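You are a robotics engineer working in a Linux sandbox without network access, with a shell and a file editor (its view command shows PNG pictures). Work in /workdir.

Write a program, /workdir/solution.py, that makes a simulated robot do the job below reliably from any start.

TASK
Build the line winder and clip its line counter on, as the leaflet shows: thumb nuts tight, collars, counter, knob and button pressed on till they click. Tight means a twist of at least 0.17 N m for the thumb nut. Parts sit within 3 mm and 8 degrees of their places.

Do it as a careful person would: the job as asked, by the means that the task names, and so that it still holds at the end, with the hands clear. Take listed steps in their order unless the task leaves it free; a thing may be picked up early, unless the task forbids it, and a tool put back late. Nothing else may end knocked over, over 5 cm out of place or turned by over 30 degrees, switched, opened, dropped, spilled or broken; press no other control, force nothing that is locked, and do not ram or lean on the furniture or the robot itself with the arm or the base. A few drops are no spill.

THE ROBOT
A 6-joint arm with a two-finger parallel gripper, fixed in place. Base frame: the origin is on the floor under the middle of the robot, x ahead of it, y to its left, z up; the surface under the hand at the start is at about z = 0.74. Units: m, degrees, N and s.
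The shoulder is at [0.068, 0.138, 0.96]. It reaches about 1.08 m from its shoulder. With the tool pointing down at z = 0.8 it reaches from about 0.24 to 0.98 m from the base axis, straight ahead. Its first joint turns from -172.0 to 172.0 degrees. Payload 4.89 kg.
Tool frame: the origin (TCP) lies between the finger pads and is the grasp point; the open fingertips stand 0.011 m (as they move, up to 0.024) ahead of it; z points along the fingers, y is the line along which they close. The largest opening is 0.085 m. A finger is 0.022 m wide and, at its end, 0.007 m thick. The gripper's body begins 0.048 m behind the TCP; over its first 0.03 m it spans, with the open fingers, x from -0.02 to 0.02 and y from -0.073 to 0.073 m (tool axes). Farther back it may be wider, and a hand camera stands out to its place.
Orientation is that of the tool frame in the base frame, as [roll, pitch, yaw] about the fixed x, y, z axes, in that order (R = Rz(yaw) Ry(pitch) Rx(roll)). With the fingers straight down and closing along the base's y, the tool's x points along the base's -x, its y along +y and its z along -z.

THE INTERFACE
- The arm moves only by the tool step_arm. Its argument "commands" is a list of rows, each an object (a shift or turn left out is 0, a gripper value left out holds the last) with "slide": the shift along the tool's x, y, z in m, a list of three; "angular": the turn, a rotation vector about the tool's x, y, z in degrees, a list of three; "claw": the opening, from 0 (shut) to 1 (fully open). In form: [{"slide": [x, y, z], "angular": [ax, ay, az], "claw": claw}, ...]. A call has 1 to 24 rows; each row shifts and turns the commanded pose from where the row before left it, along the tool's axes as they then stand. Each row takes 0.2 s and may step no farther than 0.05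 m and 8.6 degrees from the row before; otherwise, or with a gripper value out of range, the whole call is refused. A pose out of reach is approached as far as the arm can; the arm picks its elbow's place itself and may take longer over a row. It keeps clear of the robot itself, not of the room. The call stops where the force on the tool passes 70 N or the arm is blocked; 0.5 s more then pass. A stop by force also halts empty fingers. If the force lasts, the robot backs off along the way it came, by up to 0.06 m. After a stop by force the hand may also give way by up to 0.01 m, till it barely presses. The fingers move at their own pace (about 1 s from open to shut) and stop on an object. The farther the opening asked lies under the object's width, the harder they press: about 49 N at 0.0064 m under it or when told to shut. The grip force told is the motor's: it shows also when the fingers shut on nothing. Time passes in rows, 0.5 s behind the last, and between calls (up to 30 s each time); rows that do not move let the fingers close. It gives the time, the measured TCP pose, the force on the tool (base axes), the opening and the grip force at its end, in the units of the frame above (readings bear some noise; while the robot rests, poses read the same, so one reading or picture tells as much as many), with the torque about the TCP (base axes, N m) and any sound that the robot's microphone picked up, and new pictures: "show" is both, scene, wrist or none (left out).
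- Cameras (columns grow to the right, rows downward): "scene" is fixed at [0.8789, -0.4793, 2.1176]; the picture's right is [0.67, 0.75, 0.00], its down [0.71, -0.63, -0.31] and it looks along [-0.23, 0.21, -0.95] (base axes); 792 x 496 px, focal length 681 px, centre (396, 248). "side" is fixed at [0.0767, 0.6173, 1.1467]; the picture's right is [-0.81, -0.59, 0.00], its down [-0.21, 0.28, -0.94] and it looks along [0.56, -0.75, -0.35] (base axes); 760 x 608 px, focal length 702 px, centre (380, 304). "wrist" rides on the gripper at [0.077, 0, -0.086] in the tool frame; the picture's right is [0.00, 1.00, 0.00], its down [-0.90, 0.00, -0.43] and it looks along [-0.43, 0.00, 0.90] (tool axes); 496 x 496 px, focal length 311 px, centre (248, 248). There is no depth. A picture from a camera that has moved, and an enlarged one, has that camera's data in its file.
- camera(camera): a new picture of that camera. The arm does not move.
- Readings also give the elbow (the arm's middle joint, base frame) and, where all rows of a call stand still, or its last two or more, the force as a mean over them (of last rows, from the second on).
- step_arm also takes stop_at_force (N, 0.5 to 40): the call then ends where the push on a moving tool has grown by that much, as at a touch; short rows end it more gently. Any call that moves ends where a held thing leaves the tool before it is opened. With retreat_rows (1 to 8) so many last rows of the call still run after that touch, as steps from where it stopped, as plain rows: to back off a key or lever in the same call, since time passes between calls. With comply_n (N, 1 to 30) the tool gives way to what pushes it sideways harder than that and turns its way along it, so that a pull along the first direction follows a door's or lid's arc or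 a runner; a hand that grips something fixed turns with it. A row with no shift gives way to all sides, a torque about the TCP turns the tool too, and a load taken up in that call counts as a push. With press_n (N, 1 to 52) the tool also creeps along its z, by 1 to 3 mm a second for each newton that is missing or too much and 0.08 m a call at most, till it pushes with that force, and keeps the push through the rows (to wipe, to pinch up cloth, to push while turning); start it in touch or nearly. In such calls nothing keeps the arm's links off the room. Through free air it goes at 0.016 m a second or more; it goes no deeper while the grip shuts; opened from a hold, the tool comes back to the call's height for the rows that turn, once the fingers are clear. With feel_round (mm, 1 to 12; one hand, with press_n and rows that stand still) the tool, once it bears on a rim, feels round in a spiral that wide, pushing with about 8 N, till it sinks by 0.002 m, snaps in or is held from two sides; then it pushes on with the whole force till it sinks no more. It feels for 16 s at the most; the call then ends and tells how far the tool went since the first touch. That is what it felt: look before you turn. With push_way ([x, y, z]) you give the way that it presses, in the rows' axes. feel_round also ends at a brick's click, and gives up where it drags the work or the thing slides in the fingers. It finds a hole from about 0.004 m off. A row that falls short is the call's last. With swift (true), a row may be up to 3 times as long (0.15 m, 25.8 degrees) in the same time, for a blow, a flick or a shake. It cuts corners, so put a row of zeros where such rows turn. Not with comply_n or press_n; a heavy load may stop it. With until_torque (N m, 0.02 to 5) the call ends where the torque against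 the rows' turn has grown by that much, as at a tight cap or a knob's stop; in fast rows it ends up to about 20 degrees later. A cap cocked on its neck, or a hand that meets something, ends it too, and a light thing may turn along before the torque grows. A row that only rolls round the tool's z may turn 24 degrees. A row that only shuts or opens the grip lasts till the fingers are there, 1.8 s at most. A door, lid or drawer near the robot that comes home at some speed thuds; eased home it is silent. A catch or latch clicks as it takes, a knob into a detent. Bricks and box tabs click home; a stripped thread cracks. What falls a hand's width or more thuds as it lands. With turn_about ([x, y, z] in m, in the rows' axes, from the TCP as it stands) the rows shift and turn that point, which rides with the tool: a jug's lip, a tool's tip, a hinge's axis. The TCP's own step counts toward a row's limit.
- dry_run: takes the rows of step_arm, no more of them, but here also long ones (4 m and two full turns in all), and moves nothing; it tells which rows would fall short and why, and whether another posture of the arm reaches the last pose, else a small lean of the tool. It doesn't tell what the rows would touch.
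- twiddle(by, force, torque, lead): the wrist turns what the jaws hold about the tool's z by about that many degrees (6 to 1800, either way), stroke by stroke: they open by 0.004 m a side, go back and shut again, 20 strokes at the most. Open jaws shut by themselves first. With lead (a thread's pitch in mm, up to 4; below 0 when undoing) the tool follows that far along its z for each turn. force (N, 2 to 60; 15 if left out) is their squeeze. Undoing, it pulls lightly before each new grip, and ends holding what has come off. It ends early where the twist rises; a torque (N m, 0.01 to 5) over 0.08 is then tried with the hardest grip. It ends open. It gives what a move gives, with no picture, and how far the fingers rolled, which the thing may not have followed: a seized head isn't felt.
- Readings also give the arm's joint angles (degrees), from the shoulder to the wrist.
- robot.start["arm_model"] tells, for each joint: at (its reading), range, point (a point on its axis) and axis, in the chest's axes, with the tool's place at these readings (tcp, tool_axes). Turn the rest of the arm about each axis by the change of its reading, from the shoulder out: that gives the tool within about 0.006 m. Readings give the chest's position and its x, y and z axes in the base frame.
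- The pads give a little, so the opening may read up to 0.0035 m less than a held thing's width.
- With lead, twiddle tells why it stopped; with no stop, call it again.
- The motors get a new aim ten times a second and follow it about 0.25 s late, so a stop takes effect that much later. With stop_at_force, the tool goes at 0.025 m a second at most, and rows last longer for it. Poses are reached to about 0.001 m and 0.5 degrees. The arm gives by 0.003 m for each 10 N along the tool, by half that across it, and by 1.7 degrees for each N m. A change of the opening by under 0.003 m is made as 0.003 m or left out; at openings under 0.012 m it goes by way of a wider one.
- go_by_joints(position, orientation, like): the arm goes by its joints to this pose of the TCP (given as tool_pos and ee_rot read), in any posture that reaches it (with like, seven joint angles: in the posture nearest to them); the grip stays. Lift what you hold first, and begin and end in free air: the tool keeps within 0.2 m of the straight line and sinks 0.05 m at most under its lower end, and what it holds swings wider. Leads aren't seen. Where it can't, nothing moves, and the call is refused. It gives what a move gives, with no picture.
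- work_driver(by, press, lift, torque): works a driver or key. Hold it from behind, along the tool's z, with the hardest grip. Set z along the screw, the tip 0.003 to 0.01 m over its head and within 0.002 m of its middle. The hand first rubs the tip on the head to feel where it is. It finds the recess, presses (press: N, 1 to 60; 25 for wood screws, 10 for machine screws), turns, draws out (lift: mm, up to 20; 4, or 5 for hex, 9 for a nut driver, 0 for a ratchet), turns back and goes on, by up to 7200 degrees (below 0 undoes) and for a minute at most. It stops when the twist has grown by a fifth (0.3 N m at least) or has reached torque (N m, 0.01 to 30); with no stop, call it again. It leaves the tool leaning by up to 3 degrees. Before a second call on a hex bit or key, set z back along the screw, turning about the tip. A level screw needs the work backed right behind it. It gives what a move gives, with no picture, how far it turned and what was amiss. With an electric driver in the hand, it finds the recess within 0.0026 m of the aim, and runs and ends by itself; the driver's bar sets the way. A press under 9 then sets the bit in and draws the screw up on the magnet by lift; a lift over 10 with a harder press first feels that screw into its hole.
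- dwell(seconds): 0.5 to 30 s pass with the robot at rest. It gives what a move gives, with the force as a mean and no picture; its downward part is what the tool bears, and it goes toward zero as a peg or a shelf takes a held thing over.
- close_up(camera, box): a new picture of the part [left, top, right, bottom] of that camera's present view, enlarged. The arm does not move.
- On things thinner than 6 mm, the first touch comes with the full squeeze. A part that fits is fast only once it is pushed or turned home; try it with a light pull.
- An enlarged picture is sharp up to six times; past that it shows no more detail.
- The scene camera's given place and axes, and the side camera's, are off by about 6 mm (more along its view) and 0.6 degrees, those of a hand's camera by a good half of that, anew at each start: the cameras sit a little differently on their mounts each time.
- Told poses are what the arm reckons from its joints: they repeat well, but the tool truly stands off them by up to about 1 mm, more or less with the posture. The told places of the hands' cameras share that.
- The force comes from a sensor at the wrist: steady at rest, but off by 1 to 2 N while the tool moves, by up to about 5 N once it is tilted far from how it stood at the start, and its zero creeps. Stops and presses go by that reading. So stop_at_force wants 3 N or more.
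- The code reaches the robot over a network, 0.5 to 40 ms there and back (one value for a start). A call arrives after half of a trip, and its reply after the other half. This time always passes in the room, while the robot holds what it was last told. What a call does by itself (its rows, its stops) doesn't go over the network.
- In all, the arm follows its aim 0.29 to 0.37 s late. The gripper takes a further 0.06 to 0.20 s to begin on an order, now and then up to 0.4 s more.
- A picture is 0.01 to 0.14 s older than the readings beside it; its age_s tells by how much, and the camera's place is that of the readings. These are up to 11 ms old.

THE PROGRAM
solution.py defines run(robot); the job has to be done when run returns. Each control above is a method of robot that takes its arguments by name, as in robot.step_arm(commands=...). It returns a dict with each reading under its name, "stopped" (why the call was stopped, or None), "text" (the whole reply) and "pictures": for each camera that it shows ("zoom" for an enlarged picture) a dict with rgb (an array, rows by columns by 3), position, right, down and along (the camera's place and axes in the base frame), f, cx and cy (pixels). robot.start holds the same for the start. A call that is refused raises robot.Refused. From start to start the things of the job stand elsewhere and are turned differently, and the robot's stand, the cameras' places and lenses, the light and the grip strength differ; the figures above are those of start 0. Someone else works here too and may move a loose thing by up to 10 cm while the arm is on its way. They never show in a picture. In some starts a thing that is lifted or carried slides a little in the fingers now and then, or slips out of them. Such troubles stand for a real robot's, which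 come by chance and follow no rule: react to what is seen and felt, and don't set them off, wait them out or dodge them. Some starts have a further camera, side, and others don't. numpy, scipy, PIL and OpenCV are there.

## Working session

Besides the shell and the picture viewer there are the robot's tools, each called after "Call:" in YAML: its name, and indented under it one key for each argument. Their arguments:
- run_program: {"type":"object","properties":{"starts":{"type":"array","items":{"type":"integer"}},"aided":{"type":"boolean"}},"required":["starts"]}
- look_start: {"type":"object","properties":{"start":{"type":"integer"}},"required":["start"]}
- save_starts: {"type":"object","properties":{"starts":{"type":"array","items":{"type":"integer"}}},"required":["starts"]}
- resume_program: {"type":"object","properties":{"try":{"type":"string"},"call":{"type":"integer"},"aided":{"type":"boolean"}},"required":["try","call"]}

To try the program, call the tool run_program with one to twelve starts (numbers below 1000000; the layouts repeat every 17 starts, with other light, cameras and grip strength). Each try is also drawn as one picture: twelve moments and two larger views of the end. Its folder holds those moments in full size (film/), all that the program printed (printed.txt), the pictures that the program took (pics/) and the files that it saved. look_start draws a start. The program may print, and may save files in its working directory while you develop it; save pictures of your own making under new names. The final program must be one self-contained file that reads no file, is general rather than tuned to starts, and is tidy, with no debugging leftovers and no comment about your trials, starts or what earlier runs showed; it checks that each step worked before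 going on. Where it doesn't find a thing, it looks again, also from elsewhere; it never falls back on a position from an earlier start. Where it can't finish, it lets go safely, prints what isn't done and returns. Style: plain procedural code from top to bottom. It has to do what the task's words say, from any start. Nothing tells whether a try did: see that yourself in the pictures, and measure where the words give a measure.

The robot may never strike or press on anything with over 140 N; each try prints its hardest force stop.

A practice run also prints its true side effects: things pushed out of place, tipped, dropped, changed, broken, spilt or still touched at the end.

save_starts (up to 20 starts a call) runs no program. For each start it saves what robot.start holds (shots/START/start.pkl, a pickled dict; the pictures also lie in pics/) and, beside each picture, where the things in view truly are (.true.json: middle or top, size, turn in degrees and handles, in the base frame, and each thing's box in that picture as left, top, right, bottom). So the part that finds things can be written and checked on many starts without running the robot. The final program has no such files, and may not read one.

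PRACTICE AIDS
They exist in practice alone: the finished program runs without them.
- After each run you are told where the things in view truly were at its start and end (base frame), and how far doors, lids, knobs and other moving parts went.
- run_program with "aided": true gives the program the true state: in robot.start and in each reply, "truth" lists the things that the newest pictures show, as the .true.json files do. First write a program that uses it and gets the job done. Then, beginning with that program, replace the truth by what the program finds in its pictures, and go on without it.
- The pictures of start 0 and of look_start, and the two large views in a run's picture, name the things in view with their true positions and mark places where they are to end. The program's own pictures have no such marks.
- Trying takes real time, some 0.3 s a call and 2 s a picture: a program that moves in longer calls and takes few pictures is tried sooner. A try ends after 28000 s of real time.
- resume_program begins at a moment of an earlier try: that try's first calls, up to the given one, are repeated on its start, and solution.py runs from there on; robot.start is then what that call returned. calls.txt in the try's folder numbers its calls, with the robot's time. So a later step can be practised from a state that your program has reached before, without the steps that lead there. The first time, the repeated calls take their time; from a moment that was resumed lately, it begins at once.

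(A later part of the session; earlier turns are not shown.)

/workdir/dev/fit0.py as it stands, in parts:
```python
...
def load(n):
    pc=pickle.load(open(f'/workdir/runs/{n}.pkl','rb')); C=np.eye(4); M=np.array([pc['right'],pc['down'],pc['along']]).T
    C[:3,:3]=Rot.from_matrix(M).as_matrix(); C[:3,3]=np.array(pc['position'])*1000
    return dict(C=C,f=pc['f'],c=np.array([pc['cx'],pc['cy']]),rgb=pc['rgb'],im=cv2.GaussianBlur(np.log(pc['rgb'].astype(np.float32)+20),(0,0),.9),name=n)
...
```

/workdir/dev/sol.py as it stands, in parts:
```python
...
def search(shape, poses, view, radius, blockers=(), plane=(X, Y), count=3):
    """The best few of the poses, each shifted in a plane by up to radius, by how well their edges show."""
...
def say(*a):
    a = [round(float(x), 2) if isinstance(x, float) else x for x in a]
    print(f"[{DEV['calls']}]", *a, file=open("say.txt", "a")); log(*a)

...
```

```bash
cd /workdir && cat src/f_survey.py
```

```text
# ---------------------------------------------------------------- finding the parts

# Tints as (log red/green, log blue/green), and the tints of the parts that are not just grey, black or white.
TINTS = {"wood": (0.25, -0.23), "grey": (-0.02, 0.02), "brass": (0.25, -0.7), "green": (-0.3, -0.5), "red": (0.75, -0.15),
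         "blue": (-0.4, 0.5)}
COLOURS = {"axle upright": ("blue",), "thumb nut": ("brass",), "brass spacer": ("brass",), "jog button": ("green",),
           "braid spool": ("green", "grey"), "counter rail": ("red",), "drive disc": ("red",),
           "line counter": ("grey", "red"), "base": ("blue", "grey"), "leaflet": tuple(TINTS)}
RACKED = {
    "axle rack": {"braid spool": shift(2.85, 47.3, 49.7), "brake hub": shift(26.95, -26.6, 27.5),
                  "felt washer": shift(26.95, -74.6, 23.6), "brass spacer": shift(-41.05, -23.6, 15.5),
                  "axle collar": shift(-40.95, -73.6, 18.8)},
    "shaft rack": {"drive disc": shift(-23.95, -51.9, 28.5) @ turn(Z, -90), "line guide": shift(80.95, -4.95, 6),
                   "take-up spool": shift(5.75, 41, 32.9) @ turn(Z, -90),
                   "shaft collar": shift(27.65, -52.2, 17.3) @ turn(Z, -90)},
}
TURNOVERS = {"thumb nut": (0, 180), "counter rail": (0, 90, 180, 270), "tool block": (0, 180), "speed knob": (0, 180),
             "jog button": (0, 180)}  # turns about y that hardly change a part's outline
SIDES = (0, 45, -45, 90, -90), (160, -160, -135, 135, -90)  # rolls of the wrist, for looks from either side
STOPS = np.array([(-190, 230, 0), (120, 230, 0), (120, -90, 0), (-190, -90, 0), (-190, -410, 0), (120, -410, 0)])


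def beyond_stops(place):
    """How far a place lies outside the ring of stops from which the bench is surveyed."""
    return distance_to([box(STOPS.mean(0), np.ptp(STOPS, axis=0))], carry(inv(things["base"]), [place]) * (1, 1, 0))[0]


def tints_of(view):
    tones = np.log(cv2.GaussianBlur(view["rgb"], (0, 0), 1.1) + 6)
    return tones[..., ::2] - tones[..., 1:2]


def measure_cast(view):
    """The colour cast of the light and the camera, from the bench round the base."""
    rim = silhouette(view, [(things["base"], [box((-30, 0, 0), (280, 380, 1))])])
    tints = tints_of(view)[rim & ~silhouette(view, bodies() + view["hand"], 12)]
    warmth = tints[:, 0] - tints[:, 1]
    state["cast"] = np.median(tints[warmth > np.percentile(warmth, 20)], axis=0) - TINTS["wood"]


def coloured(view, *names):
    """The pixels that are nearest to one of the named tints."""
    if "colours" not in view:
        tints = tints_of(view) - state["cast"]
        view["colours"] = np.argmin([np.linalg.norm(tints - tint, axis=2) for tint in TINTS.values()], axis=0)
    return np.isin(view["colours"], [list(TINTS).index(name) for name in names])


def colours_of(name):
    return set(COLOURS.get(kind_of(name), ("grey",)))


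def own_colour(view, name):
    return coloured(view, *colours_of(name))


def bare(view):
    """The pixels that show the bare bench or the base's blue."""
    return coloured(view, "wood") | coloured(view, "blue") & silhouette(view, [(things["base"], SHAPES["base"])], 2)


def explained(view, dropped=None):
    """The pixels of the hand and of the known things. Left open are the base's tops, as a part may lie on them, and
    what has the colour of a dropped part on things of another colour."""
    def on_base(shape, swell=0.0):
        return silhouette(view, [(things["base"], shape)], swell)

    tops = (on_base([box((0, 0, 10), (184, 288, 0.1))]) & ~on_base(SHAPES["base"][1:], 3)
            | on_base([box((43, 105.1, 71.6), (82, 74, 0.1))]) & ~on_base(SHAPES["base"][2:], 1.5))
    known = on_base(SHAPES["base"], 2) & ~tops | silhouette(view, bodies(("base",)), 1.5)
    if dropped:
        unlike = [name for name in things if not colours_of(name) & colours_of(dropped)]
        similar = silhouette(view, bodies(unlike + ["base"]), 1.5) | on_base(SHAPES["base"][1:], 2) & ("base" not in unlike) & ~tops
        known &= similar | ~own_colour(view, dropped)
    return known | silhouette(view, view["hand"], 3)


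def fit_leaflet(pose, views):
    return refine(SHAPES["leaflet"], pose, views, (15, 15, 0.1, 0.1, 0.1, 3), bodies(("leaflet",)), reaches=(16, 11, 8, 5))[0]


def find_leaflet(views):
    """The leaflet leans behind the base, in the hand's way: find the sheet that hides the bench, with bench before it."""
    base, lean = things["base"], turn(Y, 28.6)
    sheet = carry(lean, list(itertools.product([0], range(-200, 201, 25), (15, 60, 110))))
    apron = np.array([(-15, y, 0) for y in range(-200, 201, 25)])
    points, weights = np.vstack([sheet, apron]), np.r_[np.ones(len(sheet)), np.full(len(apron), -3)]
    places = carry(base, list(itertools.product(range(90, 240, 10), range(-260, 300, 15), [0])))
    yaws = [turn(Z, rotation_of(base)[2] + yaw) for yaw in range(-24, 25, 3)]
    if look_at(carry(base, (130, -20, 0)), 480, rolls=(163, -163, 135, -135, 90, -90), slants=(25, 40)):
        views = views + [photo()]
    scores = np.zeros((len(yaws), len(places)))
    for view in views:
        votes = np.pad(np.where(coloured(view, "wood"), -1, 1) * ~silhouette(view, bodies() + view["hand"], 6), 1)
        for row, yaw in zip(scores, yaws):
            spots = np.clip(pixels(view, places[:, None] + carry(yaw, points)) + 1.5, 0, len(votes) - 1).astype(int)
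            row += votes[spots[..., 1], spots[..., 0]] @ weights / np.abs(weights).sum() / len(views)
    yaw, place = np.unravel_index(scores.argmax(), scores.shape)
    if scores.max() > 0.4:
        things["leaflet"] = fit_leaflet(shift(*places[place]) @ yaws[yaw] @ lean, views)
        report("leaflet", "", views[-1], SHAPES["leaflet"], things["leaflet"], scores.max(), [], base, base)


@functools.cache
def model_of(name):
    """A thing's shape; a rack's includes the parts that it holds."""
    shape = list(shape_of(name))
    for part, pose in RACKED.get(name, {}).items():
        for axis, centre, half, role in SHAPES[part]:
            turned = np.abs(pose[:3, :3])
            shape.append((None if axis is None else turned[:, axis].argmax(), carry(pose, centre), turned @ half, role))
    return shape


@functools.cache
def resting(name, leaning=False):
    """The ways in which a thing can rest on a flat top, with its middle over the origin; its own way up first.

    With leaning, also the ways between them."""
    points, middle = surface_of(name), balance_of(model_of(name))
    faces, downs = [], [-Z]
    if name not in RACKED:
        tips = [turn(axis, angle)[:3, :3] for axis in (X, Y, Z) for angle in (-12, 12)]
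        for *face, depth in sorted(ConvexHull(points - middle).equations, key=lambda face: -face[3]):
            if min(((points - middle) @ tip @ face).max() for tip in tips) > -depth - 0.1:
                faces.append(np.array(face))
    if leaning:
        faces += [unit(face) for face in itertools.product((0, 1, -1, 2, -2), repeat=3) if any(face)]
    for face in faces:
        if (alike(name)[:, :3, :3] @ face @ np.transpose(downs)).max() < np.cos(np.radians(20 if leaning else 25)):
            downs.append(face)
    poses = []
    for down in downs:
        pose = turn(unit(np.cross(down, -Z) + 1e-6 * X), angle_between(down, -Z))
        low, high = carry(pose, points).min(0), carry(pose, points).max(0)
        poses.append((moved(pose, -np.r_[(low + high)[:2] / 2, low[2]]), high - low))
    return poses


def headings(name, rest, spacing):
    """A resting pose turned all round the vertical, in steps that move the thing's ends by about spacing."""
    if abs(rest[2, 1 if name in RINGS else 2]) > 0.99 and (name in RINGS or kind_of(name) in ROUND):
        return [rest]
    return [turn(Z, yaw) @ rest for yaw in np.arange(0, 360, np.clip(115 * spacing / size_of(model_of(name)), 3, 12))]


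def likeness(view, name, pose, seen):
    """How well a thing at a pose accounts for the colours in and round its outline, among the seen pixels."""
    solid, own, covered = [(pose, model_of(name))], own_colour(view, name), ~bare(view)
    inside, around = silhouette(view, solid) & seen, silhouette(view, solid, 7) & seen
    if (inside & own).sum() < 0.25 * max(inside.sum(), 1):
        return 0.0
    return (inside & covered).sum() / (inside | around & covered & own).sum()


def footing(view, spot):
    """The height of the top that a pixel shows: the motor's, the base's plate, a rack's, or else the bench."""
    for name, number in [("base", 1), ("base", 0)] + [(rack, 0) for rack in RACKED if rack in things]:
        _, centre, half, _ = SHAPES[name][number]
        level = state["bench"] + centre[2] + half[2]
        if (np.abs(carry(inv(things[name]), on_level(view, spot, level + 5)) - centre)[:2] < half[:2]).all():
            return level
    return state["bench"]


def identify(whole, patch, names, dropped=None):
    """Enlarge a patch of a picture and fit each of the named things to it. Gives (score, name, pose) of the best."""
    spots = np.argwhere(patch)[:, ::-1]
    middle, hull = (spots.min(0) + spots.max(0)) / 2, cv2.convexHull(spots.astype(np.int32))[:, 0]
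    levels = {footing(whole, spot) for spot in ([middle, *(hull + middle) / 2] if dropped else [middle])}
    outskirts = on_level(whole, hull, min(levels))
    view = photo(corners([box((0, 0, 0), np.ptp(outskirts, axis=0))], shift(*(outskirts.min(0) + outskirts.max(0)) / 2), 12))
    best, others, seen = (0.0, None, None), [] if dropped else bodies(), ~explained(view, dropped)
    for name, level in itertools.product(names, levels):
        shape, extent = model_of(name), norm(np.ptp(on_level(whole, hull, level), axis=0))
        for number, (rest, size) in enumerate(resting(name)[:None if dropped else 3 if name == "line counter" else 1]):
            place = np.r_[on_level(whole, middle, level + min(size[2] / 2, 20))[:2], level]
            radius = 6 + 0.1 * extent + 0.5 * abs(extent - norm(size))
            tilt = 1.5 if number else 0.1
            for guess in search(shape, [moved(pose, place) for pose in headings(name, rest, 5.2)], view, radius, others, count=2):
                pose, fit = refine(shape, guess, [view], (5, 5, 0.2, tilt, tilt, 6), others, reaches=(6, 4, 2.5, 1.5, 1))
                score = fit * likeness(view, name, pose, seen) ** 2 * (0.9 if number else 1)
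                best = max(best, (score, name, pose), key=lambda one: one[0])
    if best[1]:
        report("identify", best[1], view, model_of(best[1]), best[2], best[0], others, things["base"], things["base"])
    return best


def missing():
    """The things that have not been found, one of each kind."""
    racks = [rack for rack in RACKED if rack not in things]
    names = [step[0] for step in STEPS if step[0] not in things and not any(step[0] in RACKED[rack] for rack in racks)]
    return racks + list({kind_of(name): name for name in reversed(names)}.values())


def loose():
    """The parts that have been found and are not mounted yet."""
    return [step[0] for step in STEPS if step[0] in things and step[0] not in state["mounted"]]


def forget(name, likely=None):
    """A part has to be found again: round where it was last, or at a likely pose."""
    say("forget", name)
    state["trails"][name] = things.pop(name), likely


def patches(view, further=0, dropped=None):
    """What the picture shows besides the bench and the known things: (pixels, area, place), the largest first."""
    strange = cv2.morphologyEx((~bare(view) & ~explained(view, dropped)).astype(np.uint8), cv2.MORPH_OPEN, np.ones((4, 4)))
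    count, labels, _, middles = cv2.connectedComponentsWithStats(strange)
    fringe = cv2.dilate(silhouette(view, view["hand"], 3).astype(np.uint8), np.ones((5, 5))) > 0
    fringe[[0, -1]] = fringe[:, [0, -1]] = True
    found = []
    for label in range(1, count):
        patch, place = labels == label, on_level(view, middles[label], state["bench"])
        sight = place - view["pose"][:3, 3]
        if not (patch & fringe).any() and angle_between(sight, -Z) < 50 and beyond_stops(place) < 220 + further:
            depth = sight @ view["pose"][:3, 2]
            found.append((patch, patch.sum() * (depth / view["f"]) ** 2 * depth / norm(sight), place))
    return sorted(found, key=lambda one: -one[1])


def suits(view, patch, area, name):
    """Whether a patch has about the colour and the size of a thing."""
    sides = np.sort(np.ptp(bounds(model_of(name)), axis=0))
    return (patch & own_colour(view, name)).sum() > 0.25 * patch.sum() and 0.25 * sides[0] < area / sides[1] < 2.2 * sides[2]


def note(name, pose):
    """Note where a thing is. A rack brings its parts along, and nothing else can stand where they do."""
    for part, place in RACKED.get(name, {}).items():
        for other in [other for other in things if apart(things[other], pose @ place)[0] < 30 and other != name]:
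            del things[other]
        things[part] = pose @ place
    things[name] = pose


def review():
    """Take a picture from where the hand is, and note the missing things that it shows."""
    view = photo()
    tried, left = np.zeros(view["rgb"].shape[:2], bool), patches(view)
    while left:
        patch, area, _ = left.pop(0)
        names = [name for name in missing() if suits(view, patch, area, name)]
        if names and (patch & tried).sum() < 0.8 * patch.sum():
            score, name, pose = identify(view, patch, names)
            if score > (0.48 if name in RACKED else 0.33):
                note(name, pose)
                left = patches(view)
            else:
                tried |= patch
    return view


def survey():
    """Look all round the base, and note the parts that lie there."""
    views = [review() for stop in STOPS if look_at(carry(things["base"], stop), 480, slants=(5, 20, 35))]
    if "leaflet" in things:
        things["leaflet"] = fit_leaflet(things["leaflet"], views)


# ---------------------------------------------------------------- finding a part again

def by_colour(name, place, distance, rolls, further):
    """Look at a place for patches in the colour of a part. Gives the poses at which it may lie."""
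    if not look_at(place, distance, slants=(5, 20, 35), rolls=rolls):
        return []
    view, found = photo(), []
    for patch, area, _ in sorted(patches(view, further, name), key=lambda one: norm(one[2] - place)):
        if suits(view, patch, area, name) and len(found) < 5 and all(one[0] < 0.55 for one in found):
            found.append(identify(view, patch, [name], name))
    return [pose for score, _, pose in sorted(found, key=lambda one: -one[0])[:2] if score > 0.12]


def by_edges(name, host, rolls):
    """Comb a rack or the base, where a part's colour may not stand out, for its edges. Gives the likeliest poses."""
    shape, plate = shape_of(name), SHAPES[host][:1]
    top = carry(things[host], (0, 0, bounds(plate)[1][2]))
    if not look_at(top, 380, slants=(10, 25, 40), rolls=rolls):
        return []
    view, others = photo(corners(plate, things[host], 25)), bodies()
    view["heeded"][silhouette(view, bodies((host,)) + view["hand"], 1.5)] = 0
    found = []
    for rest, _ in resting(name):
        for guess in search(shape, [moved(pose, top) for pose in headings(name, rest, 7)], view, size_of(plate) / 2, count=4):
            pose, fit = refine(shape, guess, [view], (5, 5, 1, 4, 4, 6), (), reaches=(6, 4, 2.5, 1.5))
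            if clearance(carry(pose, skin(shape, 6))) > -8:
                found.append((fit, pose))
    found.sort(key=lambda one: -one[0])
    if found:
        report("comb", name, view, shape, found[0][1], found[0][0], others, things["base"], things["base"])
    places = [middle_of(shape, pose) for _, pose in found]
    return [pose for n, (fit, pose) in enumerate(found) if fit > 0.4 and all(norm(places[n] - other) > 15 for other in places[:n])][:2]


def near_sightings(name):
    """Poses at which a part may lie, from looks round where it was last."""
    if name not in state["trails"]:
        return
    last, likely = state["trails"][name]
    if likely is not None and norm((last - likely)[:2, 3]) < 60:
        yield likely
    place = np.r_[last[:2, 3], state["bench"]]
    gaps = {host: distance_to(SHAPES[host], carry(inv(things[host]), [place]))[0] for host in ("base", *RACKED) if host in things}
    for rolls in SIDES:
        yield from by_colour(name, place, 330, rolls, 150)
    for rolls, host in itertools.product(SIDES, sorted(gaps, key=gaps.get)):
        if gaps[host] < 150:
            yield from by_edges(name, host, rolls)


def wide_sightings(name):
    """Poses at which a part may lie, from looks all round the base."""
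    last = state["trails"].get(name, [things["base"]])[0][:3, 3]
    for stop in sorted(carry(things["base"], STOPS), key=lambda stop: norm(stop - last)):
        yield from by_colour(name, stop, 480, SIDES[0] + SIDES[1], 0)


def far_sightings(name):
    """Poses at which a part may lie, from looks from the other side and farther out."""
    for stop in [*STOPS * 1.5, *((-400, y, 0) for y in (-400, -100, 200))]:
        yield from by_colour(name, carry(things["base"], stop), 400, SIDES[1] + SIDES[0], 350)


def two_views(name, pose):
    """Enlarged pictures of a part from two places side by side; fewer if the hand can't get there."""
    shape, pairs, views = shape_of(name), [], []
    for slants, side in (((25, 10), 55), ((40,), 55), ((25, 10, 40), 30)):
        stands = viewpoints(middle_of(shape, pose), 180 + size_of(shape), slants=slants, shares=(1, 1.3))
        pairs = pairs or [pair for pair in ([stand @ shift(0, -side, 0), stand @ shift(0, side, 0)] for stand in stands)
                          if all(reachable(stand, 2) and room(stand, OPEN) > 15 for stand in pair)]
    with contextlib.suppress(Blocked):
        for stand in max(pairs, key=lambda pair: min(0.8, *(in_sight(name, moved(pose, 4 * Z), one) for one in pair)), default=[]):
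            travel(stand)
            views.append(photo(corners(shape, pose, 18)))
    return views


def ways_up(name, pose, views):
    """A pose and those turned over that look much like it, the one whose edges show best first. Holes count most."""
    shape, others, found = shape_of(name) + 3 * [piece for piece in shape_of(name) if piece[3] == MARK], bodies(), []
    pivot = pose @ shift(*balance_of(shape))
    for angle in TURNOVERS.get(kind_of(name), (0,)):
        turned, fit = refine(shape, nudged(pose, (0, 0, 0, 0, angle, 0), pivot), views, (2, 2, 2, 1, 1, 1), others, pivot, (3, 1.5, 1))
        count = sum(len(visible_edges(shape, turned, view, others)[0]) for view in views)
        found.append(((fit - 0.45) * count, fit, turned))
    say("   ways up", [(round(a), round(b, 2)) for a, b, _ in found])
    return [one[2] for one in sorted(found, key=lambda one: -one[0])]


def can_lie(name, pose):
    """Whether a part at a pose rests on something and is in sight. It may have pushed smaller parts away."""
    points = carry(pose, surface_of(name))
    pushable = [other for other in loose() if size_of(shape_of(other)) < 0.7 * size_of(shape_of(name))]
    return clearance(points, pushable) > -5.5 and clearance(points) < 10 and in_sight(name, pose, tool()) > 0.3


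def make_out(name, sighted):
    """Look at a part from two sides to see how it lies: as sighted, or higher up or leaning. Gives the fit and the pose."""
    shape, others = shape_of(name), bodies()
    middle, size = middle_of(shape, sighted), size_of(shape)
    if len(views := two_views(name, sighted)) < 2:
        return 0.0, None
    pose, fit = refine(shape, sighted, views, (3, 3, 0.7, 0.7, 0.7, 4), others, shift(*middle), (4, 2.5, 1.5, 1))
    found, sight = [(fit + 0.06, pose)], unit(middle - views[0]["pose"][:3, 3])
    report("as sighted", name, views[0], shape, pose, fit, others, things["base"], things["base"])
    if fit < 0.75:
        guesses = [turned for rest, _ in resting(name, True) for turned in headings(name, rest, 10)]
        guesses = [moved(guess, middle - middle_of(shape, guess)) for guess in guesses]
        for guess in [sighted] + search(shape, guesses, views[0], 10 + size / 8, count=12):
            for guess in search(shape, [guess], views[1], 25, plane=(sight, 0 * sight)):
                pose, fit = refine(shape, guess, views, (3, 3, 3, 10, 10, 10), others, shift(*middle_of(shape, guess)),
                                   (3 + size / 20, 4, 2.5, 1.5, 1))
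                found.append((fit, pose))
    for fit, pose in sorted(found, key=lambda one: -one[0]):
        if can_lie(name, pose):
            if kind_of(name) in TURNOVERS and fit > 0.5:
                pose = next((turned for turned in ways_up(name, pose, views) if can_lie(name, turned)), pose)
            report("made out", name, views[1], shape, pose, fit, others, things["base"], things["base"])
            return fit, moved(pose, Z * max(0, state["bench"] - carry(pose, surface_of(name))[:, 2].min()))
    return 0.0, None


def find(name):
    """Look for a part near by, then ever farther. A doubtful find has to wait, and so has one that led nowhere before."""
    set_fingers(OPEN)
    best = 0.0, None
    for sightings, enough in ((near_sightings, 0.66), (wide_sightings, 0.55), (far_sightings, 0.7)):
        for sighted in sightings(name):
            fit, pose = make_out(name, sighted)
            if pose is not None:
                fit -= 0.06 * sum(apart(pose, other)[0] < 5 for other in state["sighted"])
                best = max(best, (fit, pose), key=lambda one: one[0])
            if best[0] > 0.72:
                break
        if best[0] > enough:
            things[name] = best[1]
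            state["sighted"].append(best[1])
            return
    raise Stuck(f"the {name} was not found")
```

```bash
cd /workdir && head -24 runs/029_start125/say.txt | cut -c1-150; ls runs/029_start125/ov | head -24; ls runs/029_start125/views | head -30; cat dev/lay.py | head -40
```

```text
[4] leaflet  fit 0.93 [170.22 -11.11   0.  ] [-0.19 28.63  0.76]
[29] identify shaft rack fit 0.75 [-91.79 267.21  -0.24] [ 0.02 -0.09 -0.1 ]
[30] identify axle upright fit 0.80 [157.69 344.85  -0.2 ] [ 0.08 -0.08 -4.48]
[31] identify tool block fit 0.58 [-236.71   16.44   -0.35] [ -0.01  -0.   136.74]
[32] identify thumb nut 1 fit 0.53 [-121.86   38.14   -0.32] [  0.02  -0.02 -45.  ]
[33] identify speed knob fit 0.05 [162.68 367.86  -0.21] [  0.01  -0.01 -45.  ]
[34] identify counter shoe fit 0.04 [176.48 316.51  -0.21] [  0.02  -0.01 -83.2 ]
[35] identify jog button fit 0.76 [-185.57  151.36   -0.32] [  0.02  -0.02 -45.  ]
[36] identify speed knob fit 0.01 [252.37 225.99  -0.19] [  0.01  -0.01 -45.  ]
[37] identify counter shoe fit 0.03 [223.86 334.51  -0.2 ] [  0.02   0.01 -91.95]
[38] identify speed knob fit 0.04 [147.1  371.69  -0.21] [  0.01  -0.01 -45.  ]
[42] identify counter shoe fit 0.04 [ -83.69 -105.88    9.67] [ -0.02  -0.01 150.66]
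[43] identify line counter fit 0.22 [304.22 176.03  -0.19] [-0.02 -0.01  1.5 ]
[44] identify thumb nut 2 fit 0.50 [ -25.12 -223.65   -0.31] [  0.    -0.01 -45.  ]
[45] identify counter shoe fit 0.40 [167.6  159.11  -0.21] [   0.01    0.02 -176.63]
[48] identify counter rail fit 0.89 [-261.54 -240.64   -0.27] [  -0.07   -0.01 -165.61]
[49] identify line counter fit 0.50 [-136.89 -331.16   13.71] [-79.65 -24.11  29.14]
[50] identify speed knob fit 0.09 [ 214.27 -303.34   -0.28] [  0.01  -0.01 -45.  ]
[51] identify thumb nut 3 fit 0.60 [  71.37 -243.59   -0.29] [  0.01  -0.03 -45.  ]
[52] identify thumb nut 4 fit 0.60 [ -89.11 -196.81   -0.34] [  0.01  -0.02 -45.  ]
[53] identify speed knob fit 0.52 [-165.04 -200.62   -0.36] [  0.    -0.02 -45.  ]
[62] identify axle rack fit 0.76 [  56.06 -389.85   -0.46] [-0.12 -0.05 -0.12]
[62] missing [] cpu 28
[67] locate axle upright fit 0.06 [-3.35  2.58 -0.01] [-0.01 -0.02  2.27]
0004_001_leaflet_.jpg
0029_002_identify_shaft_rack.jpg
0030_003_identify_axle_upright.jpg
0031_004_identify_tool_block.jpg
0032_005_identify_thumb_nut_1.jpg
0033_006_identify_speed_knob.jpg
0034_007_identify_counter_shoe.jpg
0035_008_identify_jog_button.jpg
0036_009_identify_speed_knob.jpg
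0037_010_identify_counter_shoe.jpg
0038_011_identify_speed_knob.jpg
0042_012_identify_counter_shoe.jpg
0043_013_identify_line_counter.jpg
0044_014_identify_thumb_nut_2.jpg
0045_015_identify_counter_shoe.jpg
0048_016_identify_counter_rail.jpg
0049_017_identify_line_counter.jpg
0050_018_identify_speed_knob.jpg
0051_019_identify_thumb_nut_3.jpg
0052_020_identify_thumb_nut_4.jpg
0053_021_identify_speed_knob.jpg
0062_022_identify_axle_rack.jpg
0067_023_locate_axle_upright.jpg
0071_024_identify_axle_upright.jpg
0002.pkl
0004.pkl
0011.pkl
0013.pkl
0015.pkl
0017.pkl
0019.pkl
0022.pkl
0024.pkl
0026.pkl
0028.pkl
0029.pkl
0030.pkl
0031.pkl
0032.pkl
0033.pkl
0034.pkl
0035.pkl
0036.pkl
0037.pkl
0038.pkl
0039.pkl
0041.pkl
0042.pkl
0043.pkl
0044.pkl
0045.pkl
0047.pkl
0048.pkl
0049.pkl
import sys; sys.path.insert(0,'/workdir/dev')
from o3 import *
import sol, json
sol.say=lambda *a: None
class R: pass
def layout(k, seed=0):
    R.start=pickle.load(open(f'/workdir/shots/{k}/start.pkl','rb')); begin(R)
    T=json.load(open(f'/workdir/shots/{k}/pics/000_scene.true.json'))['things']
    def P(t,dy=0): return shift(*np.array(t['centre'][:2])*1000,740)@turn(Z,t['yaw']+dy)
    g={t['name']:t for t in T}
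    ar=P(g['braid spool'])@shift(-2.85,-47.3,0); base=ar@shift(-55.2,389.9,0)
    things['base']=base; things['axle rack']=ar; things['shaft rack']=base@shift(-92,267,0)
    for r in RACKED: things.update({p:things[r]@q for p,q in RACKED[r].items()})
    things['leaflet']=base@shift(150,0,0)@turn(Y,28.6)
    things['axle upright']=P(g['axle upright'],-90)@shift(0,50.3,0)
    things['counter rail']=P(g['counter rail'],90); things['tool block']=P(g['tool block'],90)
    things['counter shoe']=P(g['counter shoe'],90)@shift(7.4,0,0)
    c=g['clip-on line counter']; rests=resting('line counter')
    things['line counter']=P(c,90)@rests[0 if c['centre'][2]>.764 else 1+(k+seed)%2][0]
    for n,t in enumerate([t for t in T if t['name']=='thumb nut']): things[f'thumb nut {n+1}']=P(t)
    rng=np.random.default_rng(k+100*seed)
    for n in ('thumb nut 1','thumb nut 2','thumb nut 3','thumb nut 4','speed knob','jog button'):
        while n not in things:
            p=base@shift(rng.uniform(-300,140),rng.uniform(-300,300),0)
            if clearance(carry(p,skin(shape_of(n),5))+[0,0,30],far=60)>0 and min(distance_to(s,carry(inv(q),[p[:3,3]+[0,0,5]]))[0] for q,s in bodies())>18: things[n]=p
    return T
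if __name__=='__main__':
  for k in range(17):
    layout(k); b=things['base']; out=[]
    for tgt,d,kw in [((130,-20,0),480,dict(rolls=(163, -163, 135, -135, 90, -90), slants=(25, 40)))]+[(s,480,dict(slants=(5,20,35))) for s in STOPS]:
        p=next(viewpoints(carry(b,tgt),d,**kw),None)
        out.append('none' if p is None else f"{norm((p@CAMERA)[:3,3]-carry(b,tgt)):.0f}/{angle_between((p@CAMERA)[:3,3]-carry(b,tgt),Z):.0f}/{posture(p)[1]:.0f}")
    print(k,np.round(b[:2,3]),out)
```

```bash
cd /workdir && python3 - <<'E'
import cv2,glob,pickle,numpy as np
d='runs/029_start125/'
ims=[cv2.resize(cv2.imread(f),(420,420)) for p in ('0045_015','0050_018','0067_023','0030_003') for f in glob.glob(d+'ov/'+p+'*')]
for n in ('0041','0047'):
    v=pickle.load(open(d+f'views/{n}.pkl','rb')); ims.append(cv2.resize(v['rgb'][...,::-1],(420,420)))
cv2.imwrite('m0.png',np.vstack([np.hstack(ims[:3]),np.hstack(ims[3:])]))
E
sed -n 23,34p runs/029_start125/say.txt | cut -c1-150
# distribution of the survey's scores for all recent runs
python3 - <<'E'
import glob,re,collections
S=collections.defaultdict(list)
for f in sorted(glob.glob('/workdir/runs/02[1-9]_*/say.txt')):
    t=open(f).read()
    if '] missing' not in t: continue
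    for l in t.split('] missing')[0].splitlines():
        m=re.search(r'identify (.*) fit (\d\.\d+)',l)
        if m and float(m[2])>0.2: S[m[1].rstrip(' 1234')].append(float(m[2]))
for k,v in S.items(): print(k,sorted(v)[:14],len(v))
E
```

```text
[62] missing [] cpu 28
[67] locate axle upright fit 0.06 [-3.35  2.58 -0.01] [-0.01 -0.02  2.27]
[67] forget axle upright
[71] identify axle upright fit 0.69 [ 85.8  375.86  -0.29] [ 0.07 -0.07 -6.76]
[75] as sighted axle upright fit 0.76 [ 86.51 376.12  -0.53] [ 0.3  -0.23 -6.74]
[75] made out axle upright fit 0.82 [ 86.51 376.12  -0.53] [ 0.3  -0.23 -6.74]
[78] locate axle upright fit 0.70 [-1.   -0.79 -0.09] [-0.06 -0.03 -0.05]
[83] gripped axle upright 31.9 31.7 [ 0.  -1.   1.2] 42.8
[87] in hand axle upright fit 0.70 [ 0.3  -0.07  0.04] [ 0.03 -0.93 -0.1 ]
[88] host axle upright fit 0.91 [-0.02 -0.07 -0.52] [-0.01 -0.03  0.07]
[92] try 0 0 in 3.75 [  0.47   0.57 -15.25] [ 0.06 -0.28 -0.04] [-0.2  0.2 -2. ]
[93]    slid 0.55 [-0.5 -0.2 -0.2]
shaft rack [0.64, 0.67, 0.69, 0.7, 0.7, 0.71, 0.71, 0.71, 0.71, 0.72, 0.72, 0.73, 0.73, 0.73] 40
counter shoe [0.4, 0.44, 0.45, 0.47, 0.5, 0.51, 0.51, 0.51, 0.51, 0.53, 0.53, 0.54, 0.55, 0.56] 40
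tool block [0.41, 0.45, 0.52, 0.52, 0.53, 0.55, 0.55, 0.56, 0.56, 0.57, 0.58, 0.58, 0.59, 0.59] 40
thumb nut [0.26, 0.29, 0.35, 0.47, 0.48, 0.48, 0.48, 0.48, 0.48, 0.49, 0.49, 0.49, 0.5, 0.5] 162
jog button [0.66, 0.68, 0.7, 0.7, 0.71, 0.72, 0.72, 0.72, 0.73, 0.73, 0.73, 0.74, 0.74, 0.74] 40
speed knob [0.36, 0.36, 0.37, 0.38, 0.38, 0.4, 0.4, 0.41, 0.41, 0.42, 0.42, 0.42, 0.42, 0.44] 40
axle upright [0.23, 0.56, 0.59, 0.59, 0.6, 0.61, 0.63, 0.64, 0.65, 0.65, 0.66, 0.66, 0.67, 0.68] 39
line counter [0.21, 0.22, 0.26, 0.37, 0.38, 0.39, 0.43, 0.43, 0.47, 0.47, 0.47, 0.48, 0.48, 0.48] 43
counter rail [0.23, 0.23, 0.24, 0.28, 0.29, 0.29, 0.29, 0.71, 0.72, 0.72, 0.73, 0.75, 0.76, 0.76] 47
axle rack [0.22, 0.23, 0.35, 0.62, 0.7, 0.72, 0.72, 0.73, 0.74, 0.74, 0.75, 0.75, 0.76, 0.77] 43
```

View /workdir/m0.png

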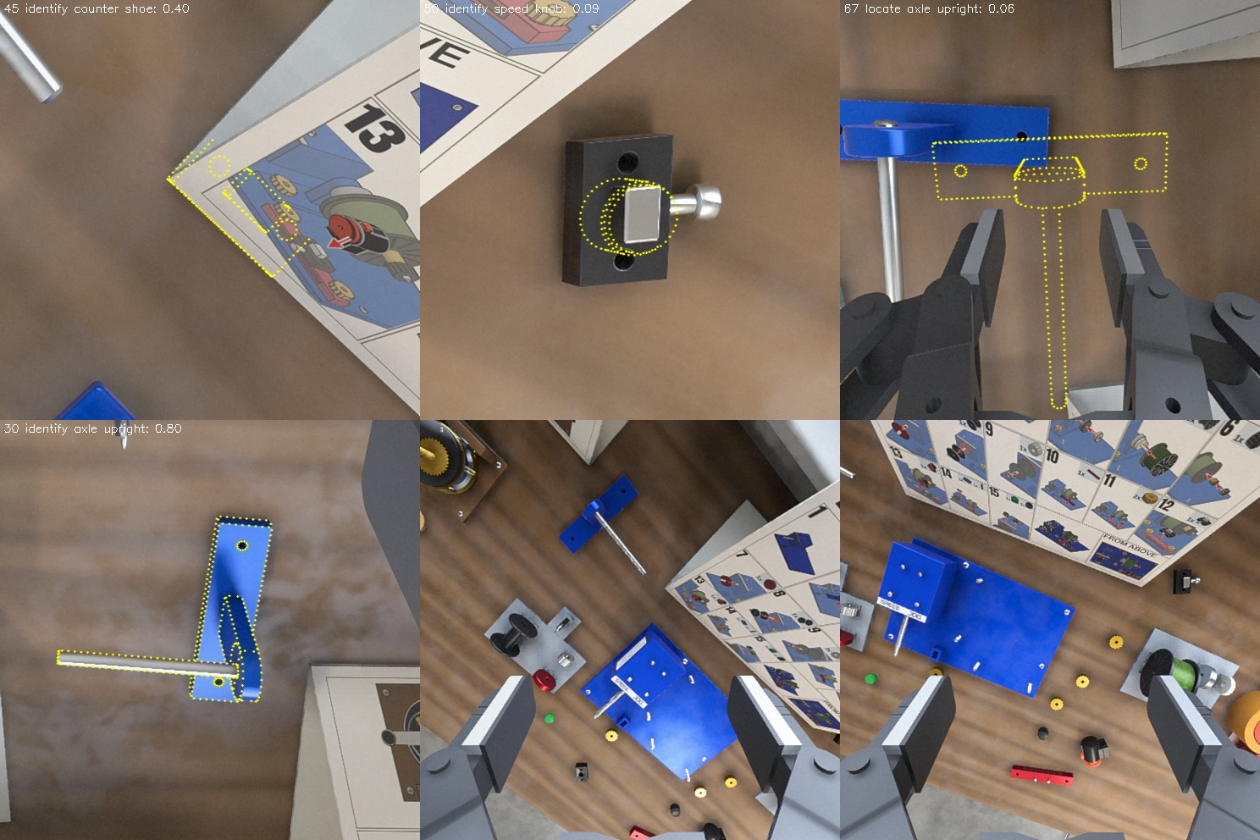

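```bash
cd /workdir && cp -r src src_029 && cat dev/ed.py && cat src/b_parts.py | sed -n 50,63p && cat src/a_geometry.py | sed -n 1,60p && dev/lg.sh 029_start122 477 492 330 | cut -c1-330 | grep -o "^\[[0-9]*\].\{0,60\}\|force: [^|]*| ft_torque: [^|]*| grip_width: [^|]*" | paste - - | head -20
```

```text
def sub(path, old, new):
    s = open(path).read()
    assert s.count(old) == 1, (path, old[:60], s.count(old))
    open(path, 'w').write(s.replace(old, new))
def cut(path, start, end, new):
    s = open(path).read()
    i = s.index(start); j = s.index(end, i) if end else len(s)
    open(path, 'w').write(s[:i] + new + s[j:])
                     box((-5.9, 0, 52.9), (8, 8, 6)), box((10.2, 0, 50.2), (23.6, 9, 3)), box((0, 0, 5), (10.8, 16.6, 10), MARK)],
    "tool block": [box((0, 0, 6.85), (23.7, 37.7, 13.7)), pin(0, 0, 11.8, 13.6, 13.7, MARK),
                   pin(0, -13, 5.8, 0, 13.7, MARK), pin(0, 13, 5.8, 0, 13.7, MARK)],
    "line guide": [box((0, 0, 23.9), (13.8, 7.9, 47.8)), rod((0, 0, 55.5), 18.5, 2.4, 1)],
    "speed knob": [pin(0, 0, 21.2, 0, 13.4), pin(0, 0, 19.5, 13.4, 16.4), pin(0, 0, 6.6, 0, 1, MARK)],
    "jog button": [pin(0, 0, 16.3, 0, 9), pin(0, 0, 16, 9, 12.1), pin(0, 0, 6.6, 0, 1, MARK)],
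    "axle rack": [box((0, 0, 2.9), (137.6, 185, 5.8)), cradle(3, 47.3, 46, 62), cradle(27, -26.6, 32, 19),
                  cradle(27, -74.6, 30, 16), cradle(-41, -23.6, 24, 25), cradle(-41, -73.6, 28, 22)],
    "shaft rack": [box((0, 0, 2.9), (95.6, 169.6, 5.8)), box((71, -5, 2.9), (46.5, 40, 5.8)), box((81, -5, 13), (23, 17, 14)),
                   cradle(-24, -51.9, 18, 33), cradle(5.8, 41, 62, 36), cradle(27.7, -52.2, 22, 26)],
    "leaflet": [box((0, 0, 152.5), (1, 420, 305))],
}


"""Build the line winder as its leaflet shows.

Lengths are in mm and angles in degrees; poses are 4x4 matrices in the robot's base frame. Every part is a
small model of boxes and rods. The models are fitted to the edges in the hand camera's pictures, and they
serve to check each grip and each way of the hand for clearance.
"""
import contextlib
import functools
import itertools

import cv2
import numpy as np
from scipy.spatial import ConvexHull
from scipy.spatial.transform import Rotation

X, Y, Z = np.eye(3)
SOLID, MARK, BULK = "solid", "mark", "bulk"  # body with edges, edges alone (holes, labels), body alone


class Stuck(Exception):
    """A step cannot be finished."""


class Blocked(Stuck):
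    """The hand cannot get to a pose."""


class Lost(Exception):
    """The held part has left the fingers."""


# ---------------------------------------------------------------- geometry

def shift(x=0.0, y=0.0, z=0.0):
    pose = np.eye(4)
    pose[:3, 3] = x, y, z
    return pose


def turn(axis, angle=1.0):
    pose = np.eye(4)
    pose[:3, :3] = cv2.Rodrigues(np.radians(angle) * np.asarray(axis, float))[0]
    return pose


def frame(origin, x_axis, z_axis):
    pose = shift(*origin)
    pose[:3, :3] = np.array([x_axis, np.cross(z_axis, x_axis), z_axis]).T
    return pose


def inv(pose):
    return np.linalg.inv(pose)


def carry(pose, points):
    return np.asarray(points, float) @ pose[:3, :3].T + pose[:3, 3]


def moved(pose, step):
[477] s{ 22, 'until_torque': 0.1}    time: 912.4 | [0.4998, 0.277	[478] s{ 1}    time: 913.7 | [0.4992, 0.2787, 0.796] | [-179.7, 0
[479] s{ 3}    time: 914.9 | [0.4993, 0.2787, 0.796] | [-179.8, 0	[480] s{ 1}    time: 915.8 | [0.4985, 0.2785, 0.7938] | [179.8, 0
[481] s{ 1}    time: 916.7 | [0.5, 0.2781, 0.7939] | [179.8, 0.2,	[482] s{ 1}    time: 917.5 | [0.4989, 0.2774, 0.7926] | [179.8, 0
[483] s{ 1}    time: 918.8 | [0.4994, 0.2781, 0.793] | [-179.7, 0	[484] s{ 1}    time: 919.8 | [0.4994, 0.2782, 0.793] | [-179.7, 0
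[485] s{ 1}    time: 920.6 | [0.4994, 0.2782, 0.793] | [-179.8, 0	[486] s{ 1}    time: 921.5 | [0.4994, 0.2782, 0.793] | [-179.7, 0
[487] s{ 1}    time: 922.4 | [0.4994, 0.2783, 0.793] | [-179.9, 0	[488] s{ 1}    time: 923.2 | [0.4996, 0.278, 0.793] | [-179.7, 0.
[489] s{ 1}    time: 924.1 | [0.4994, 0.2783, 0.793] | [-179.7, 0	[490] s{ 1}    time: 925.0 | [0.4995, 0.2785, 0.7931] | [180.0, 0
[491] s{ 1}    time: 925.9 | [0.4996, 0.2782, 0.7931] | [-179.7, 	[492] s{ 1}    time: 928.1 | [0.4996, 0.2782, 0.7931] | [-179.7, 
```

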